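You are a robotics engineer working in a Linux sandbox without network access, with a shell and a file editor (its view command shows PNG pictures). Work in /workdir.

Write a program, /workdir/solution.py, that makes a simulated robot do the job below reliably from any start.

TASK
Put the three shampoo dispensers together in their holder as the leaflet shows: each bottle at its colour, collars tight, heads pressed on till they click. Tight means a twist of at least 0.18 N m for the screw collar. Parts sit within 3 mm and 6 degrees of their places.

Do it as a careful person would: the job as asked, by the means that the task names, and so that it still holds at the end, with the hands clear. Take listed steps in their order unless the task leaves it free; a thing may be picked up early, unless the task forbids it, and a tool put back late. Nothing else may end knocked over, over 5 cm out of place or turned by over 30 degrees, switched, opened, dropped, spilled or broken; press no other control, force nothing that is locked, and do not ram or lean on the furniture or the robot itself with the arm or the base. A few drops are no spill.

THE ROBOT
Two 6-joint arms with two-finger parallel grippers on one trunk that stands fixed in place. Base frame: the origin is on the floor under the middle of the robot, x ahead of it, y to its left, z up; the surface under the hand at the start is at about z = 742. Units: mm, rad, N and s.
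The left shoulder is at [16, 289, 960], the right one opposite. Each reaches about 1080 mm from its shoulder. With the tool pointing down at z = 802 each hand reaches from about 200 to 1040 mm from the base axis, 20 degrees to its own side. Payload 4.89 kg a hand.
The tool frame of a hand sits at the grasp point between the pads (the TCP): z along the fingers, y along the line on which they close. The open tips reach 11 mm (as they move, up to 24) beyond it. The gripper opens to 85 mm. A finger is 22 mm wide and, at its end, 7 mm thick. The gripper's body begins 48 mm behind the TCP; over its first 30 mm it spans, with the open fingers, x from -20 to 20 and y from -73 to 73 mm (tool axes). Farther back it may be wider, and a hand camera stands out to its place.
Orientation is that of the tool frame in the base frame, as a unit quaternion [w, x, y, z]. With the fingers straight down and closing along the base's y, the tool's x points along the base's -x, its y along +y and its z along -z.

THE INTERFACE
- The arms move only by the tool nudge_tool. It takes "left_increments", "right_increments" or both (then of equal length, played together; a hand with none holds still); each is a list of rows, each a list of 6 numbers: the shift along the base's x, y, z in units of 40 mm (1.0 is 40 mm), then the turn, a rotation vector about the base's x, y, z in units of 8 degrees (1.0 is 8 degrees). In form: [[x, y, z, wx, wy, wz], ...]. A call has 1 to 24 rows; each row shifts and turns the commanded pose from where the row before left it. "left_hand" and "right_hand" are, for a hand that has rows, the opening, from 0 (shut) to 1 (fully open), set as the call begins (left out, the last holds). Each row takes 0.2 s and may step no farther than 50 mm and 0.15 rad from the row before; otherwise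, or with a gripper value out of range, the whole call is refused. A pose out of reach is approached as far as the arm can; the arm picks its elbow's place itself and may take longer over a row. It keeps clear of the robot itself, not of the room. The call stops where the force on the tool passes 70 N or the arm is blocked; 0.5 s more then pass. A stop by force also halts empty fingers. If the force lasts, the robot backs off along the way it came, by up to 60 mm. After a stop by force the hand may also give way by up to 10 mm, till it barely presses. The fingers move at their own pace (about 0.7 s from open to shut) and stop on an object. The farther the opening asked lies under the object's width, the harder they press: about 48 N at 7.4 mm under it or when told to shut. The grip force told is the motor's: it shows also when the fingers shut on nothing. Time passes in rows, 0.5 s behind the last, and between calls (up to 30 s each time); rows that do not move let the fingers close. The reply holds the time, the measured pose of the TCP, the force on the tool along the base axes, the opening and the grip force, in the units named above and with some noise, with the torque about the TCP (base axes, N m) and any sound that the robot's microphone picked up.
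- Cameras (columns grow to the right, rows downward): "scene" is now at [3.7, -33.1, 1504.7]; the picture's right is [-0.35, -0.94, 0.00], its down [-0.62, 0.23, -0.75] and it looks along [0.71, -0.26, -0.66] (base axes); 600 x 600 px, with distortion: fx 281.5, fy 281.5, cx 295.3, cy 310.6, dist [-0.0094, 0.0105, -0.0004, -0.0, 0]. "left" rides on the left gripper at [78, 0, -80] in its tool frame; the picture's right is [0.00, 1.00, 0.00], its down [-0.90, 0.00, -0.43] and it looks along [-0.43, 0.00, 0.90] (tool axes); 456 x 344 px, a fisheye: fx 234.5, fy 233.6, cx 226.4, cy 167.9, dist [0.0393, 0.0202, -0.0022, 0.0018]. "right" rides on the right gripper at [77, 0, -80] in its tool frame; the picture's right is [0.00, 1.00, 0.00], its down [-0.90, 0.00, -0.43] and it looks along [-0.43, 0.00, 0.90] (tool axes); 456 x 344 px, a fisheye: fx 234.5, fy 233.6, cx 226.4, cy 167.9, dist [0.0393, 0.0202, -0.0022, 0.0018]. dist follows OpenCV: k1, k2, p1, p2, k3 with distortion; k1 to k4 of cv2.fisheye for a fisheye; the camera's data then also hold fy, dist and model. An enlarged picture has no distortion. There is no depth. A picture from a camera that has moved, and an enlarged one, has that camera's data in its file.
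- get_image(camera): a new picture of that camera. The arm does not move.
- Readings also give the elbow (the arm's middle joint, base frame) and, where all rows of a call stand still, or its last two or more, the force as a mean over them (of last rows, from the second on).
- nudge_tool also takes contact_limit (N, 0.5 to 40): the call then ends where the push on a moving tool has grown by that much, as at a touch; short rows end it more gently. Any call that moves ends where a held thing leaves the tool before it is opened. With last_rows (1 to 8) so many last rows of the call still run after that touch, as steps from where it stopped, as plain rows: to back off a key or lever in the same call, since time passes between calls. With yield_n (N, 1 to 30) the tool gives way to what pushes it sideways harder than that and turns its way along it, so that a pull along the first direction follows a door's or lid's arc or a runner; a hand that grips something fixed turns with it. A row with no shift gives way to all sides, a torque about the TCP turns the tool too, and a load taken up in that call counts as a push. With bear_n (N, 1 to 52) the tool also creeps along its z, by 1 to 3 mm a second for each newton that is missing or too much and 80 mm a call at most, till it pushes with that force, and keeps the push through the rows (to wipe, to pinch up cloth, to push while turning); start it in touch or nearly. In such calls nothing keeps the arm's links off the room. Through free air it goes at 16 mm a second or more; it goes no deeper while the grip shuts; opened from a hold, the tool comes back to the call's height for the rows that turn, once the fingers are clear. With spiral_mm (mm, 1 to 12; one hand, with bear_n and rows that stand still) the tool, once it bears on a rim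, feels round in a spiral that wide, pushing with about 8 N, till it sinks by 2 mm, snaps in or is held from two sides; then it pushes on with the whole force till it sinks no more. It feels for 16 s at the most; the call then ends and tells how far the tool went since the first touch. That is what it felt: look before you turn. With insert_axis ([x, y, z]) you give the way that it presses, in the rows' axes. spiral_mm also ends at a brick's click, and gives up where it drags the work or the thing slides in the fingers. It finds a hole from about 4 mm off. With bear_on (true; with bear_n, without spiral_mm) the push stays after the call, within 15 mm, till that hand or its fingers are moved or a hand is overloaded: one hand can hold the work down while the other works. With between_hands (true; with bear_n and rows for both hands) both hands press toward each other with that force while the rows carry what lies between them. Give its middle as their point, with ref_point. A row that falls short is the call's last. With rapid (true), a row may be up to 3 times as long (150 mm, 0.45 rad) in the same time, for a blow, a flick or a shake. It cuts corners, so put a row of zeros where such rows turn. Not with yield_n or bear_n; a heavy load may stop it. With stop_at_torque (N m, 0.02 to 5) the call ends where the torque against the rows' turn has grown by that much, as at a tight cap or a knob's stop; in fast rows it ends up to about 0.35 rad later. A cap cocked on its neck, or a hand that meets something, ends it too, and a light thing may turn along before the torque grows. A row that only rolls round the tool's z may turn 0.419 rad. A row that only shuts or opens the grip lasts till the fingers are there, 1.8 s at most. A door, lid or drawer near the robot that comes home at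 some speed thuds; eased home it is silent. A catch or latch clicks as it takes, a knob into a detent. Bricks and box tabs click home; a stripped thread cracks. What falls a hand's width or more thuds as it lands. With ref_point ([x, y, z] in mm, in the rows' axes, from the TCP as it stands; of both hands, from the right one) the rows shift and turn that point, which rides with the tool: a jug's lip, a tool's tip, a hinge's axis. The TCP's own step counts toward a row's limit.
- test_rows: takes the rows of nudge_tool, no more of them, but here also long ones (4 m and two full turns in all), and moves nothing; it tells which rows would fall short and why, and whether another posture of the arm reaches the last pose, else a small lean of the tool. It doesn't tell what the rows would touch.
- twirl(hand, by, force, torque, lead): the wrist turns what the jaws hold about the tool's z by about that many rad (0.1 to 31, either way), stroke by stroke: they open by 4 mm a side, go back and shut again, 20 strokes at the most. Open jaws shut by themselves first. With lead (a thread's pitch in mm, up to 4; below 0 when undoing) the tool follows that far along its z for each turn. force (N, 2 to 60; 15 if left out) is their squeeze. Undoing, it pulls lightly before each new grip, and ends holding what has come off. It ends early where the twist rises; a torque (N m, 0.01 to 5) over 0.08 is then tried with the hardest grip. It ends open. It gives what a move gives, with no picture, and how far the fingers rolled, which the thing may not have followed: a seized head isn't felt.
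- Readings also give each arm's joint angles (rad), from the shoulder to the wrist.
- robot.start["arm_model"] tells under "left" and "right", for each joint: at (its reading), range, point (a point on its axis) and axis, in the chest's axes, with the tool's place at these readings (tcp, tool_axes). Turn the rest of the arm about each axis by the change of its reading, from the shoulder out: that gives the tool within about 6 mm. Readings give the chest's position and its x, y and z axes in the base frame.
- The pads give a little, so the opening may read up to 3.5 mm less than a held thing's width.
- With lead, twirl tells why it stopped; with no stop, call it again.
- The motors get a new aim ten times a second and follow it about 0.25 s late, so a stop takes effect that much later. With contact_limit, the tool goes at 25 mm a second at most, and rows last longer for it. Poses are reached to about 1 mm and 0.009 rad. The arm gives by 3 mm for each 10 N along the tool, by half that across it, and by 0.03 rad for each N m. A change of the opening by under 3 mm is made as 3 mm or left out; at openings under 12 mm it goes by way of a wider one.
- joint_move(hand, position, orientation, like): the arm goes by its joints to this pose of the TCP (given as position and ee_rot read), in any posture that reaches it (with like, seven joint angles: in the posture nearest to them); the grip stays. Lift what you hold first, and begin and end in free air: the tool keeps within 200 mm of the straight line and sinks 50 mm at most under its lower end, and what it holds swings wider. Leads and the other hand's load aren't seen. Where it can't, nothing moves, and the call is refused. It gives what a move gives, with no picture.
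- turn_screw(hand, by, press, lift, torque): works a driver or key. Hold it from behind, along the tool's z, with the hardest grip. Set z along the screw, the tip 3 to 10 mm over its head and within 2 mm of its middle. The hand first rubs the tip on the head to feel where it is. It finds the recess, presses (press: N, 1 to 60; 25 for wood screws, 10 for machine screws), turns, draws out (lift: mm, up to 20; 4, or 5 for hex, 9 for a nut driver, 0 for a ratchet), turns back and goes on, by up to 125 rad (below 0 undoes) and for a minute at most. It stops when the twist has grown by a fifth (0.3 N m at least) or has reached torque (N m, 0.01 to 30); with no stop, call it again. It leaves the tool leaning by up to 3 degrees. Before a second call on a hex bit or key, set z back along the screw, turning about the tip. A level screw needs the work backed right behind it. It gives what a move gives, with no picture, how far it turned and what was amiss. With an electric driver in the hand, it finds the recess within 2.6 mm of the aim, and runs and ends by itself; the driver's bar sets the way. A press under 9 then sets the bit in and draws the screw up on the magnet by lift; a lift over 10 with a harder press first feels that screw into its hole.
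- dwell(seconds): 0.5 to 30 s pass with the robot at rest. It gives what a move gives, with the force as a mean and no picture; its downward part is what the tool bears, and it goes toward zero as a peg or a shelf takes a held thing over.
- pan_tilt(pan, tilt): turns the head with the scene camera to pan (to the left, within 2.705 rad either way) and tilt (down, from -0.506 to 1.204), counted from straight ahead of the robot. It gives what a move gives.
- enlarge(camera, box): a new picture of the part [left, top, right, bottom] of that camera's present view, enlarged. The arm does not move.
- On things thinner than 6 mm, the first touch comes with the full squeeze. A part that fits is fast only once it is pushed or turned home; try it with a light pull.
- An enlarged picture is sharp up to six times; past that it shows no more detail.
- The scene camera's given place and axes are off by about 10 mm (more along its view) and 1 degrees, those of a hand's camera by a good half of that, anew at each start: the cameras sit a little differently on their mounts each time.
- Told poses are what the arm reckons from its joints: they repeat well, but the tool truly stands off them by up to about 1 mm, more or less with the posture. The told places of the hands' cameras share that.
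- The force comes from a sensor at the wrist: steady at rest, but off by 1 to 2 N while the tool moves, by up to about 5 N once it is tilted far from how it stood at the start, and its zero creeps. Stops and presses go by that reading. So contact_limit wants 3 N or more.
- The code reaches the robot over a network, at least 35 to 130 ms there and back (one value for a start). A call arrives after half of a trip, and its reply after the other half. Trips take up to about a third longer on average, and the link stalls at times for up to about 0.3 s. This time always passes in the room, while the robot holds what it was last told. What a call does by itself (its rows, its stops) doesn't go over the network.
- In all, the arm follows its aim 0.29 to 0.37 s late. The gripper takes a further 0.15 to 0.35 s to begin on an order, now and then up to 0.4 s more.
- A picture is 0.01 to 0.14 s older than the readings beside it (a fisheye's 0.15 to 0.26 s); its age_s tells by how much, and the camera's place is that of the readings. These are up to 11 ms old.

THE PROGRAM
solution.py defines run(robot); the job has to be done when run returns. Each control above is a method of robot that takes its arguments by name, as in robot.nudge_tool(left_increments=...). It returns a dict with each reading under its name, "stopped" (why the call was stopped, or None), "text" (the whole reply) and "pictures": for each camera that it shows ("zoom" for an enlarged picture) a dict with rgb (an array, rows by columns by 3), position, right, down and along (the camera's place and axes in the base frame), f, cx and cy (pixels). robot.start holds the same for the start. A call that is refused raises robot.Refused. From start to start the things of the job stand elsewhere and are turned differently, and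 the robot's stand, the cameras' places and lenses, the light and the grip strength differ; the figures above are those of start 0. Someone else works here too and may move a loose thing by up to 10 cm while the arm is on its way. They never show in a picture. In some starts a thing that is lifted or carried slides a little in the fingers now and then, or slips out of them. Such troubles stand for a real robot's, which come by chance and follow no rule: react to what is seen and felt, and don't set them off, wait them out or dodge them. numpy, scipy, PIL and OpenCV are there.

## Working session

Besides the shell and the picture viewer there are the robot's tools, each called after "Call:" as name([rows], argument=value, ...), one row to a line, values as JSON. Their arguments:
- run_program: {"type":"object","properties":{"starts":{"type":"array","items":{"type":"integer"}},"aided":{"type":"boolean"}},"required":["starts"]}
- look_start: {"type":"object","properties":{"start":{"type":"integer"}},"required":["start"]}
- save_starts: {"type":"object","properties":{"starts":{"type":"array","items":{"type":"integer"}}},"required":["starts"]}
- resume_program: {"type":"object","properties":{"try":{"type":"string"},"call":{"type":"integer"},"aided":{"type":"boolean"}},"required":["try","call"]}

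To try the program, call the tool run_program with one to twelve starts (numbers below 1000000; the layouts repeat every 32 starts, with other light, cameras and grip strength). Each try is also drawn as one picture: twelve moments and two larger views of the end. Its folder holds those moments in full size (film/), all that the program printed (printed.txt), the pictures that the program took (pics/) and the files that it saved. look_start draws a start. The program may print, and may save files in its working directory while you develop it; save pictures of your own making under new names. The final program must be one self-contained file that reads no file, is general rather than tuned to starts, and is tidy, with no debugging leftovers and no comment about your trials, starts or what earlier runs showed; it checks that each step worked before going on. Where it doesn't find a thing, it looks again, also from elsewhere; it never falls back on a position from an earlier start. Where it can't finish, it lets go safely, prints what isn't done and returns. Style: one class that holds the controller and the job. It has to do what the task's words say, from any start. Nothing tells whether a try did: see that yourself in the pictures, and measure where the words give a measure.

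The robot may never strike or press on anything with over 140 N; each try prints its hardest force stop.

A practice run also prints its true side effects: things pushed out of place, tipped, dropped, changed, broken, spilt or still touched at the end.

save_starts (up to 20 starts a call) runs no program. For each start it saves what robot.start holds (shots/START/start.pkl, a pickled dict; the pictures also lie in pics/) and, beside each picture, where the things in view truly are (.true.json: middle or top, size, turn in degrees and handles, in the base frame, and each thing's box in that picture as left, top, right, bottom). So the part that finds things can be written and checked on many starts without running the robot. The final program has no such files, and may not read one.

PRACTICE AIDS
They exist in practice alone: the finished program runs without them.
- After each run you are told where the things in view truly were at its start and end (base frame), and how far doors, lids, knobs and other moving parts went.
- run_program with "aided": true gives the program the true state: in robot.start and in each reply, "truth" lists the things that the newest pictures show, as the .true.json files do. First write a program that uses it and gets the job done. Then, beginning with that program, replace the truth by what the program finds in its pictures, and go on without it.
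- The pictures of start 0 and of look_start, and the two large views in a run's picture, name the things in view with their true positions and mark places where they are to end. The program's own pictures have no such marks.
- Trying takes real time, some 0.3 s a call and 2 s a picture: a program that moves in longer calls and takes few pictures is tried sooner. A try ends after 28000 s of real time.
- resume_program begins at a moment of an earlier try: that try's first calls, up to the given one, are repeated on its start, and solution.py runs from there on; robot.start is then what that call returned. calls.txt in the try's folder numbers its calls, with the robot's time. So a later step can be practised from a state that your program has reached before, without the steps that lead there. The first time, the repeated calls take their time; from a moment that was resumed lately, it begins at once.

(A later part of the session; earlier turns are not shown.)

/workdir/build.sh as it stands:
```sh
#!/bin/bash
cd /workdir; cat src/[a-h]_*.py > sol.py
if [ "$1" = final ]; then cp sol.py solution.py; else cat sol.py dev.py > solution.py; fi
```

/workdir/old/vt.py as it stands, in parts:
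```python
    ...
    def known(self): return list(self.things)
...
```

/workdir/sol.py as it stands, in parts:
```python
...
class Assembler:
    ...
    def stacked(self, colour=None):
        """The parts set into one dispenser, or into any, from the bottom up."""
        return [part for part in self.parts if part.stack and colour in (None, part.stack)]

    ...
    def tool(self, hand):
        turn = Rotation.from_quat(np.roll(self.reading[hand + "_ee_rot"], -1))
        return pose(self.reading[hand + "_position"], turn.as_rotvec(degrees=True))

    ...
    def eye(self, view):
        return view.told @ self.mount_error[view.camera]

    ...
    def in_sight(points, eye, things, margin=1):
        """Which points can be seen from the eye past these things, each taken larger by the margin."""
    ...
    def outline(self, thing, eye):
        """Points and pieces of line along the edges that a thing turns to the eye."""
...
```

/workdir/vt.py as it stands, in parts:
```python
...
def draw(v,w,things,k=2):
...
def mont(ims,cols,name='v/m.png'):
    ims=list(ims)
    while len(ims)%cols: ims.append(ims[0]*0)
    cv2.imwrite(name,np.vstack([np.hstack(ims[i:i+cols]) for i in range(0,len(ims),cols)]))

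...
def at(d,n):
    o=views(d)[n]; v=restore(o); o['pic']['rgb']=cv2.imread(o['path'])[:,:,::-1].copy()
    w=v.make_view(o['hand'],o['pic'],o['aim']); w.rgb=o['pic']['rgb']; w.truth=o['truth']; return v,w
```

```bash
cd /workdir && export OMP_NUM_THREADS=1 OPENBLAS_NUM_THREADS=1 && python - <<'E'
from vt import *
d='runs/022_start43'; ims=[]
for n in (236,240,242):
    v,w=at(d,n); ims.append(draw(v,w,v.stacked()+[v.holder],1))
    if n==236:
        print(v.eye(w),w.f,w.size,w.centre, v.tool('right'))
        c=v.stacked('pink')[-1]; P,_=v.outline(c,v.eye(w)[:3,3])
        for t in v.known([c])+w.fingers: print(getattr(t.shape,'name','?'),v.in_sight(P,v.eye(w)[:3,3],[t]).mean(),end='; ')
mont([cv2.resize(i,(500,500)) for i in ims],3)
E
W=190 ./lg 22 43 218 225; cat resume.py
```

```text
[[ -1.     0.04   0.07 862.41]
 [  0.08   0.48   0.87  -8.06]
 [ -0.     0.88  -0.48 924.29]
 [  0.     0.     0.     1.  ]] 275.0 [456 456] [220.5 169.4] [[ -0.06  -1.     0.05 867.9 ]
 [ -0.81   0.08   0.58 105.7 ]
 [ -0.58  -0.    -0.81 897.4 ]
 [  0.     0.     0.     1.  ]]
holder 1.0; leaflet 1.0; bottle 1.0; bottle 1.0; bottle 1.0; pump 1.0; pump 0.7151898734177216; pump 0.0; collar 1.0; collar 1.0; head 1.0; head 1.0; head 1.0; ? 1.0; ? 1.0; ? 1.0; ? 1.0; ? 1.0; ? 1.0; ? 1.0; ? 1.0;  218 414 ~ r 2 [-1.6 -0.2 0.3 -0.3 0.1 0.1] p [869 106.4 899.2] F [1.1 0 1.7] T [-0.11, 0.09, 0.07] w 48.4 g 0.1 
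 219 415 ~ r 1 [0 0 0 0 0 0] _hand=33 p [869.2 106.5 899.3] F [1.4 0 2] T [-0.13, 0.14, 0.12] w 36.0 g 17.8 
 220 420 ~ r 15 [-6.6 8.2 -0.9 0 0 -105] stop_at_torque=0.35 p [861.8 113.7 898.7] F [-0.2 -2.7 1.5] T [0.23, -0.45, 0.24] w 36.0 g 17.8 
 221 421 ~ r 1 [0 0 0 0 0 0] _hand=48 p [861.9 113.5 897.7] F [-1 -2.6 -1] T [0.23, -0.31, 0.21] w 48.0 g 0.2 
 222 423 ~ r 8 [8.6 -7.4 0.9 0 0 104.8] rapid=1 p [870.6 107.1 898.1] F [0.7 0.6 1.5] T [-0.16, 0.06, 0.07] w 48.0 g 0.0 
 223 423 fit holder 8 [223] 0.72 share 0.04 moved [0.6 -0.2 -0.3] [0 -0 0.1] [865.1 29.7 768.2] yaw -92.8 tilt 0.0 ERR [1.1 0.7 1.2] true yaw -93.0 tilt 0
 223 423 fit bottle 3 [223] 0.81 share 0.09 moved [0 0.2 -0] [0 -0 0.7] [869.5 113.1 820] yaw -3.8 tilt 0.0 ERR [0.5 2.1 1] true yaw -94.0 tilt 0
 223 423 fit bottle 1 [223] 0.39 share 0.09 moved [0 0 0] [0 0 0] [869.5 113.1 820] yaw -3.8 tilt 0.0 ERR [0.5 2.1 1] true yaw -94.0 tilt 0
 223 423 fit collar 1 [223] 0.81 share 0.22 moved [-0 0 -0] [0 0 0] [869.5 113.1 878.7] yaw -3.3 tilt 0.0 ERR [0.5 2.1 0.7] true yaw -138.0 tilt 0
 224 426 ~ r 2 [-1.6 -0.9 -0.1 0.5 -0.3 -0.1] p [869.5 106 898.3] F [1.2 0.4 1.8] T [-0.15, 0.11, 0.08] w 48.0 g 0.0 
 225 428 ~ r 1 [0 0 0 0 0 0] _hand=33 p [868.5 106 898.1] F [1.7 0.4 1.7] T [-0.15, 0.17, 0.15] w 36.4 g 18.5 
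"""resume.py RUN START VIEW [extra.py]: solution.py that goes on from the state at that view"""
import sys,base64,subprocess
subprocess.run('./build.sh')
from vt import *
d=f'runs/{int(sys.argv[1]):03d}_start{sys.argv[2]}'; V_=views(d); o=V_[int(sys.argv[3])]; o={k:v for k,v in o.items() if k not in('truth','pic')}
o['lens']={};o['mount']={}
for c in ('left','right','scene'):
    j=json.load(open(f'{d}/pics/000_{c}.json')); o['lens'][c]=j
    if c!='scene':
        w=[x for x in V_.values() if x['hand']==c][0]; v=restore(w); M=inv(pose(turn=(0,180,0)))@v.camera_pose(j); M[:3,3]=(inv(v.tool(c))@v.camera_pose(w['pic']))[:3,3]; o['mount'][c]=M
open('solution.py','a').write(f'''
import base64
def restored(robot):
    st=pickle.loads(base64.b64decode({base64.b64encode(pickle.dumps(o))!r}))
    for c,l in st['lens'].items(): l['rgb']=np.zeros((600,600,3) if c=='scene' else (344,456,3))
    robot.start['pictures']=st['lens']
    v=Dev(robot); v.reading={{**st['reading'],**robot.start}}; v.mount=st['mount']; v.table=st['table']; v.mount_error=dict(st['err'])
    fixed=[v.holder,v.leaflet,*v.trays,*v.parts]
    for k,(t,(n,c,P,stack,fallen)) in enumerate(zip(fixed,st['things'])): t.pose,t.stack,t.fallen,t.fast=P,stack,fallen,st['fast'][k] if 'fast' in st else bool(stack)
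    v.fixtures=[v.new(globals()[n],at=P) for n,c,P,_,_ in st['things'][len(fixed):]]
    if st.get('held'):
        h,i,g=st['held']; p=v.parts[i]; G,W,C=v.grasps(p.shape); k=np.unravel_index(norm((G-inv(g))*(30,30,30,1),axis=(2,3)).argmin(),C.shape); H=np.full((2,*C.shape),np.inf); H[list(HANDS).index(h),k[0],k[1]]=0
        v.held=Record(hand=h,part=p,grip=g,width=W[k[0]],holds=H,clear=0); p.pose=v.tool(h)@g
    v.active=st['active']; return v
'''+(open(sys.argv[4]).read() if len(sys.argv)>4 else '''
def run(robot):
    v=restored(robot); v.raise_hands=v.find_bench=v.find_parts=v.calibrate=lambda *a:None; v.run()
'''))
```

View /workdir/v/m.png

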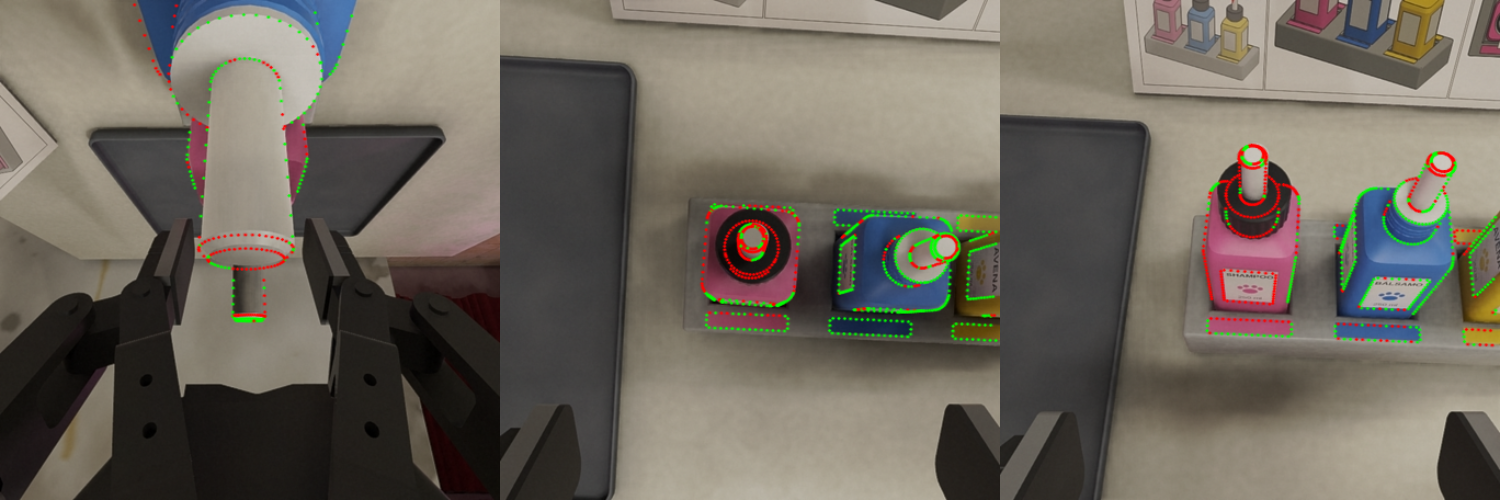

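```bash
cd /workdir && W=180 ./lg 22 35 46 72; echo; W=180 ./lg 22 38 140 156; echo;  W=180 ./lg 22 61 429 445
```

```text
 46 84 detect tray [46] .79 .53 .48 .44 [757.1 -478.6 757.4] yaw 84.7 tilt 0.3 ERR [-0.9 0.4 1.4] true yaw 85.0 tilt 0
 46 84 > seek tray [95s cpu 10]
 47 89 ~ l 17 [108.9 545.9 26.4 9.3 2.4 0.4] _hand=85 p [820.6 239.6 1044.9] F [-0.4 -0.2 -1.1] T [-0.05, -0.03, -0.04] w 85.1 g 0.0 
 48 89 detect tray [48] .90 .47 .32 .31 [842.2 103.6 754.2] yaw 79.6 tilt 0.4 ERR [1.2 -0.4 -24.8] true yaw 80.0 tilt 0
 48 89 detect bottle [46, 48] .80 .80 .42 .40 [679.9 -416.4 816.2] yaw -1.3 tilt 0.1 ERR [1.9 -0.4 1.2] true yaw 89.0 tilt 0
 48 89 detect bottle [46, 48] .81 .81 .72 .49 [714.2 -530.2 815.8] yaw 77.3 tilt 0.0 ERR [1.2 -0.2 0.8] true yaw 78.0 tilt 0
 48 89 detect bottle [46, 48] .80 .80 .43 .34 [833.8 -436.1 816.1] yaw 4.1 tilt 0.1 ERR [1.8 -0.1 1.1] true yaw 94.0 tilt 0
 48 89 detect pump [46, 48] .75 .75 .71 .57 [776.9 192.4 826.1] yaw -0.1 tilt 0.0 ERR [0.9 0.4 1.1] true yaw 80.0 tilt 0
 48 89 detect pump [46, 48] .75 .71 .57 .51 [763.8 118.9 826] yaw -0.2 tilt 0.1 ERR [1.8 -0.1 1] true yaw 80.0 tilt 0
 48 89 detect pump [46, 48] .71 .57 .51 .43 [750.3 45.2 825.8] yaw -0.1 tilt 0.1 ERR [1.3 0.2 0.8] true yaw 80.0 tilt 0
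 48 89 detect collar [46, 48] .83 .76 .71 .51 [834.2 29.8 763] yaw -0.6 tilt 0.0 ERR [1.2 -0.2 1] true yaw -100.0 tilt 0
 48 89 detect collar [46, 48] .76 .71 .51 .51 [848 103 763.1] yaw 0.4 tilt 0.0 ERR [2 -0 1.1] true yaw -100.0 tilt 0
 48 89 detect collar [46, 48] .71 .51 .39 .38 [862.5 176.7 762.9] yaw -0.3 tilt 0.1 ERR [2.5 -0.3 0.9] true yaw -100.0 tilt 0
 48 89 detect head [46, 48] .80 .79 .74 .64 [907.9 16 764.8] yaw -12.1 tilt 0.0 ERR [1.1 -0.2 0.8] true yaw 80.0 tilt 0
 48 89 detect head [46, 48] .79 .74 .60 .56 [921.3 89.7 764.8] yaw -11.4 tilt 0.0 ERR [1.6 -0.3 0.8] true yaw 80.0 tilt 0
 48 89 detect head [46, 48] .74 .56 .54 .46 [934.9 163.5 764.9] yaw -10.6 tilt 0.0 ERR [1.2 -0.4 0.9] true yaw 80.0 tilt 0
 48 89 > install [155s cpu 25]
 48 89 > pick bottle [157s cpu 26]
 49 110 ~ l 19 [-413.3 46.4 430.4 41.4 -20.8 -99] p [407.4 286.6 1475] F [0 0.2 -0.2] T [-0.02, 0.11, -0.01] w 85.1 g 0.0 
 50 114 ~ r 21 [272.2 -130.8 -559.6 -0.3 -0.3 -1.3] _hand=64 p [679.2 -416.5 915] F [-0 0.3 0.3] T [-0.11, 0.04, 0.0] w 64.4 g 0.0 
 51 114 fit bottle 1 [51] 0.85 share 1.00 moved [-1.6 0.1 -0.6] [0.1 0.1 -0.1] [678.4 -416.3 815.6] yaw -1.4 tilt 0.1 ERR [0.4 -0.3 0.6] true yaw 89.0 tilt 0
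 52 116 ~ r 1 [-1 0.1 -10.4 0.2 0.3 0.1] p [678.3 -416.1 905.2] F [-0.1 0.7 0.2] T [-0.12, 0.0, 0.02] w 64.4 g 0.1 
 53 119 ~ r 4 [0 -0.3 -50.6 0.2 0.3 0.1] contact_limit=8 p [678.1 -416 854.1] F [0.3 0.6 0.5] T [-0.1, 0.05, 0.01] w 64.4 g 0.1 
 54 121 ~ r 1 [0 0 0 0 0 0] _hand=42 p [678.1 -416 854.2] F [0.2 0.3 0.5] T [-0.08, 0.0, 0.01] w 50.0 g 32.2 
 55 123 ~ r 7 [0 0 72 0 0 0] p [678.1 -416.8 926] F [-0.5 0.1 -1] T [-0.04, -0.03, -0.02] w 50.0 g 32.2 
 55 123 > put pink [182s cpu 26]
 56 126 ~ r 10 [146.2 228.9 78.5 -0.1 0.1 3.5] p [824.1 -187.4 1004.3] F [-0.1 0.1 -0.5] T [0.0, 0.02, 0.0] w 50.0 g 32.3 
 57 126 fit bottle 1 [57] 0.85 share 0.92 moved [0.3 -0.3 0.1] [-0.1 0 0.4] [824.4 -187.8 965.8] yaw 2.8 tilt 0.4 ERR [0.4 -0.8 -0.2] true yaw 92.0 tilt 1
 57 126 fit bottle 1 [57] 0.87 share 0.92 moved [0.1 -0.1 -0.1] [-0.1 0.1 -0.3] [824.5 -187.9 965.6] yaw 2.5 tilt 0.5 ERR [0.5 -0.9 -0.4] true yaw 92.0 tilt 1
 58 126 fit holder 1 [58] 0.99 share 0.67 moved [0 -0.3 -0.2] [0 0 0.1] [773.9 -178 769.7] yaw 92.2 tilt 0.0 ERR [0.9 -0 0.7] true yaw 92.0 tilt 0
 59 128 ~ r 6 [-47.5 -72.3 -100.1 0.2 -0.3 -0.5] p [776.9 -259.8 904.2] F [-0.1 0.5 0.1] T [-0.04, 0.01, 0.01] w 50.0 g 32.5 
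 60 130 ~ r 2 [-0.3 0.1 -9 -0.1 0.2 -0.1] contact_limit=6 p [776.9 -259.6 895.5] F [0.6 0.2 0.3] T [-0.01, 0.09, 0.01] w 50.0 g 32.6 
 61 131 ~ r 4 [0 0 -36.3 0 0 0] contact_limit=6 p [776.9 -259.5 886.7] F [0.5 0.1 -0.6] T [-0.01, 0.07, 0.0] w 50.0 g 31.9 !! stopped in row 2 (right hand): the force on the tool c
 61 131 !! TROUBLE a bottle met something 26 mm over its place
 61 131 > install [196s cpu 27]
 61 131 > put pink [196s cpu 27]
 62 132 ~ r 2 [0 0 17.5 0 0 0] p [776.8 -260 903.9] F [0.3 0.5 -0.9] T [-0.08, 0.06, -0.03] w 50.0 g 32.2 
 63 134 ~ r 6 [47.7 71.8 100.3 -0.1 0.2 -0.1] p [824.6 -187.7 1004.5] F [-0.4 -0.7 -0.7] T [0.14, -0.07, -0.04] w 50.0 g 32.6 
 64 134 fit bottle 1 [64] 0.84 share 0.92 moved [-0.4 -0 0] [-0.1 0.1 -0.1] [824.6 -187.9 966] yaw 2.2 tilt 0.3 ERR [0.6 0.1 -0] true yaw 92.0 tilt 0
 64 134 fit bottle 1 [64] 0.87 share 0.92 moved [0 -0 -0.1] [-0.1 0.1 -0.2] [824.6 -187.9 965.9] yaw 2.1 tilt 0.4 ERR [0.6 0.1 -0.1] true yaw 92.0 tilt 0
 65 134 fit holder 1 [65] 0.99 share 0.67 moved [0 0 -0.1] [0 0 0] [773.9 -178 769.5] yaw 92.3 tilt 0.0 ERR [0.9 -0 0.5] true yaw 92.0 tilt 0
 66 137 ~ r 6 [-47.6 -72 -100.4 -0 -0.3 0.1] p [777.1 -259.9 903.6] F [0.2 -0 -0.5] T [-0.03, 0.06, 0.01] w 50.0 g 31.9 
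 67 138 ~ r 2 [-0.1 0.2 -8.5 0.3 0.1 0.1] contact_limit=6 p [776.8 -259.9 895.7] F [-0.8 0.2 -0.1] T [-0.02, -0.1, 0.0] w 50.0 g 31.8 
 68 140 ~ r 4 [0 0 -36.6 0 0 0] contact_limit=6 p [776.4 -259.6 860.2] F [-0.2 0.9 3] T [-0.15, 0.06, 0.02] w 50.0 g 32.2 
 69 142 ~ r 1 [0 0 0 0 0 0] _hand=62 p [776.7 -259.8 858.2] F [-0.3 0.7 1.8] T [-0.11, -0.02, 0.02] w 62.5 g 0.1 
 70 144 ~ r 7 [0 -0.4 60 0 0 0] p [776.9 -260.1 918.4] F [-0.1 0.3 -1.1] T [-0.1, 0.02, -0.02] w 62.5 g 0.0 
 71 144 fit bottle 1 [71] 0.87 share 0.88 moved [0 0.4 -0.4] [0.1 0 -0.3] [777.2 -259.5 821.3] yaw 1.9 tilt 0.1 ERR [0.2 -0.5 0.3] true yaw 92.0 tilt 0
 71 144 > install [216s cpu 28]
 71 144 > pick bottle [216s cpu 28]
 72 148 ~ r 16 [-59.5 -255.9 -3.1 -13.3 -7.9 -103.9] _hand=64 p [716.8 -516.1 915.7] F [-0.1 0.5 0.5] T [-0.1, 0.02, -0.01] w 65.2 g 0.0 

 140 272 fit pump 1 [140] 0.67 share 0.74 moved [-0.8 -0.4 0.8] [0.1 0.1 -0] [827.3 -98.2 829.7] yaw -6.4 tilt 0.1 ERR [0.3 -0.2 0.7] true yaw 93.0 tilt 0
 140 272 > install [358s cpu 38]
 140 272 > pick collar [358s cpu 39]
 141 279 ~ r 24 [-36.8 162.9 -2.6 24.4 5.6 -132.7] _hand=50 p [789.8 64.7 958.4] F [-0.1 0.7 -0.1] T [-0.08, 0.01, -0.02] w 50.4 g 0.1 
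 142 283 ~ r 20 [-25.6 107 -136.1 24.4 21.3 -77.5] _hand=50 p [764.4 171.8 821.8] F [0 0.8 -0.6] T [-0.07, 0.03, 0.01] w 50.4 g 0.0 
 143 283 fit collar 1 [143] 0.97 share 1.00 moved [0.3 -0 0.3] [-0 0 -0] [779.6 198.4 748] yaw 1.0 tilt 0.0 ERR [0.6 -0.6 -0] true yaw -81.0 tilt 0
 144 285 ~ r 1 [2.5 3.6 -8.8 0.1 0.3 0] p [766.5 175.5 812.9] F [0.1 0.4 -1.1] T [0.01, 0.01, 0.02] w 50.4 g 0.2 
 145 288 ~ r 4 [10.6 18.4 -45.3 -0.1 -0.2 0.1] contact_limit=8 p [777.5 193.8 767.6] F [-0.1 0.8 -0.4] T [-0.09, 0.01, 0.01] w 50.4 g 0.0 
 146 289 ~ r 1 [0 0 0 0 0 0] _hand=28 p [777.5 193.8 767.5] F [-0.3 0.8 -0.3] T [-0.06, 0.05, 0.03] w 28.5 g 0.2 
 146 289 !! TROUBLE the fingers did not close properly on a collar
 146 289 > install [371s cpu 39]
 146 289 > pick collar [372s cpu 40]
 147 291 ~ r 1 [0 0 0 0 0 0] _hand=50 p [777.5 193.8 767.6] F [-0.3 0.8 -0.3] T [-0.07, -0.01, 0.0] w 50.4 g 0.1 
 148 293 ~ r 7 [-12.5 -22.1 54.4 0 0 0] p [764.9 171.9 821.9] F [0 1.1 -0.8] T [-0.11, 0.09, 0.0] w 50.4 g 0.1 
 149 295 ~ r 3 [-0.1 -0.2 0.1 0.1 0.3 0] _hand=50 p [765 171.9 821.8] F [0.1 1.3 -1.3] T [-0.08, 0.0, -0.02] w 50.4 g 0.0 
 150 295 fit collar 1 [150] 0.08 share 1.00 moved [0 0 0] [0 0 0] [779.6 198.4 748] yaw 1.0 tilt 0.0 ERR [-11.4 -28.6 -0] true yaw -81.0 tilt 0
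 150 295 !! TROUBLE a collar is not where it was
 150 295 > hunt collar [377s cpu 40]
 151 297 ~ r 8 [-2.6 -39 193.2 0 -0.2 14.1] _hand=85 p [762.2 132.4 1015.4] F [0.1 0.7 -0.9] T [-0.08, 0.08, -0.02] w 85.2 g 0.0 
 152 297 fit collar 1 [152] 0.00 share 0.00 moved [0 0 0] [0 0 0] [828.2 -97.8 873.6] yaw 23.7 tilt 0.0 ERR [37.2 -324.8 125.6] true yaw -81.0 tilt 0
 152 297 fit collar 1 [152] 0.00 share 0.00 moved [0 0 0] [0 0 0] [795.3 -23 873.6] yaw 23.7 tilt 0.0 ERR [4.3 -250 125.6] true yaw -81.0 tilt 0
 152 297 fit collar 1 [152] 0.00 share 0.00 moved [0 0 0] [0 0 0] [761.9 52.6 873.6] yaw 23.7 tilt 0.0 ERR [-29.1 -174.4 125.6] true yaw -81.0 tilt 0
 152 297 detect collar [152] .69 .37 .37 .23 [791.3 226.9 747.7] yaw -0.6 tilt 0.1 ERR [0.3 -0.1 -0.3] true yaw -81.0 tilt 0
 153 303 ~ r 22 [-354.9 -418.4 459.9 -33.5 -13.4 101] p [406.6 -285.9 1475.6] F [0 0.1 -0.5] T [-0.06, 0.09, 0.0] w 85.2 g 0.1 
 154 308 ~ l 21 [411 41.8 -517 -25.5 30.6 71] _hand=85 p [818.9 327.6 958.7] F [1 -1.1 -0.8] T [0.14, 0.05, -0.03] w 85.2 g 0.1 
 155 308 fit collar 1 [155] 0.87 share 1.00 moved [-1.2 -0 -0.2] [-0.4 0.4 0.2] [790 226.9 747.5] yaw -0.4 tilt 0.6 ERR [-1 -0.1 -0.5] true yaw -81.0 tilt 0
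 155 308 > install [388s cpu 41]
 155 308 > pick collar [388s cpu 41]
 156 313 ~ l 18 [-76.4 26.1 -133.5 27.4 -54.4 -94.4] _hand=50 p [742 353.8 825.1] F [0.6 0.1 0.5] T [0.05, 0.08, -0.02] w 50.4 g 0.0 

 429 804 ~ l 1 [0 0 0 0 0 0] _hand=48 p [855.5 19 887.6] F [-0.3 -1.7 0.5] T [0.25, -0.02, 0.05] w 48.1 g 0.1 
 430 806 ~ l 6 [-12.2 1.9 58.7 0 0 0] p [843.3 21.3 946.3] F [-0.2 -1.8 0.7] T [0.29, 0.03, 0.04] w 48.1 g 0.0 
 430 806 > install [1143s cpu 80]
 430 806 > pick head [1143s cpu 80]
 431 808 ~ l 7 [17.9 149.5 -118.6 -2.4 -13 -1.7] _hand=39 p [861.2 170.6 828] F [0.2 -2.9 2] T [0.5, 0.21, 0.21] w 38.9 g 0.1 
 432 808 fit head 1 [432] 0.85 share 1.00 moved [0.3 -0.2 0.4] [0 -0 0.3] [891.8 164.5 754.1] yaw 4.3 tilt 0.0 ERR [0.3 1.3 0.2] true yaw 94.0 tilt 0
 433 810 ~ l 1 [4.4 -1.1 -9 0.2 -0.3 0.6] p [866.3 169.7 819.3] F [0.2 -3 2.3] T [0.44, 0.23, 0.2] w 38.9 g 0.1 
 434 812 ~ l 4 [20.1 -4.1 -45.6 0.2 0.1 0] contact_limit=8 p [886.3 165.5 773.5] F [0.2 -2.8 2.5] T [0.41, 0.23, 0.19] w 38.9 g 0.0 
 435 814 ~ l 1 [0 0 0 0 0 0] _hand=17 p [886.2 165.5 773.5] F [0.3 -2.9 2.3] T [0.4, 0.27, 0.18] w 16.8 g 0.0 
 435 814 !! TROUBLE the fingers did not close properly on a head
 435 814 > install [1150s cpu 80]
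 435 814 > pick head [1150s cpu 80]
 436 816 ~ l 1 [0 0 0 0 0 0] _hand=39 p [886.2 165.5 773.5] F [0.3 -2.9 2.2] T [0.39, 0.23, 0.18] w 38.9 g 0.0 
 437 818 ~ l 7 [-25 4.4 54.4 0 0 0] p [861.2 169.5 828.1] F [0.2 -2.5 1.2] T [0.38, 0.13, 0.14] w 38.9 g 0.1 
 438 819 ~ l 4 [15.7 -2.1 3.6 2.2 12.8 -0.3] _hand=39 p [876.9 167.5 831.6] F [-0.2 -1.4 0.3] T [0.19, 0.03, 0.04] w 38.9 g 0.1 
 439 819 fit head 1 [439] 0.02 share 1.00 moved [0 0 0] [0 0 0] [891.8 164.5 754.1] yaw 4.3 tilt 0.0 ERR [6.3 -73.7 0.2] true yaw 94.0 tilt 0
 439 819 !! TROUBLE a head is not where it was
 439 819 > hunt head [1154s cpu 81]
 440 824 ~ l 17 [-19.1 -60.5 187.1 45.2 17.1 -102.6] _hand=85 p [857.6 107.4 1018.4] F [0.6 -1.2 -0.4] T [0.16, 0.1, 0.09] w 84.7 g 0.1 
 441 824 fit head 1 [441] 0.00 share 0.00 moved [0 0 0] [0 0 0] [874.6 -145.4 903] yaw 5.6 tilt 0.0 ERR [61.1 -378.3 149] true yaw 149.0 tilt 0
 441 824 fit head 1 [441] 0.00 share 0.00 moved [0 0 0] [0 0 0] [866.7 -63.7 903.2] yaw 5.6 tilt 0.0 ERR [53.1 -296.7 149.2] true yaw 149.0 tilt 0
 441 824 fit head 1 [441] 0.27 share 0.00 moved [0 0 0] [0 0 0] [858.2 18.3 903.2] yaw 5.6 tilt 0.0 ERR [44.6 -214.7 149.2] true yaw 149.0 tilt 0
 441 824 detect head [441] .71 .53 .41 .38 [817.8 225.9 753.9] yaw 59.7 tilt 0.0 ERR [-0.9 1 -0.1] true yaw 149.0 tilt 0
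 442 827 ~ l 5 [-47.6 106.5 -29.4 -11 6.8 0] _hand=85 p [810.4 213.6 988.7] F [-0.2 -0.7 -0.5] T [0.11, -0.02, 0.02] w 84.7 g 0.2 
 443 827 fit head 1 [443] 0.88 share 1.00 moved [0.9 -0.9 0.6] [-0.1 -0 -0.4] [818.8 225 754.6] yaw 59.2 tilt 0.1 ERR [0.1 0.1 0.5] true yaw 149.0 tilt 0
 443 827 > install [1162s cpu 82]
 443 827 > pick head [1162s cpu 83]
 444 833 ~ l 22 [54.4 103.3 -157.2 -28.3 -13.7 107.7] _hand=39 p [864.9 317.3 831.8] F [0.1 -1.8 1] T [0.29, 0.07, 0.06] w 39.1 g 0.1 
 445 833 fit head 1 [445] 0.87 share 1.00 moved [0.4 -0.2 0.3] [0 0 -0.9] [880.2 314.1 754.2] yaw 4.4 tilt 0.0 ERR [0.7 0.9 0.2] true yaw 94.0 tilt 0
```

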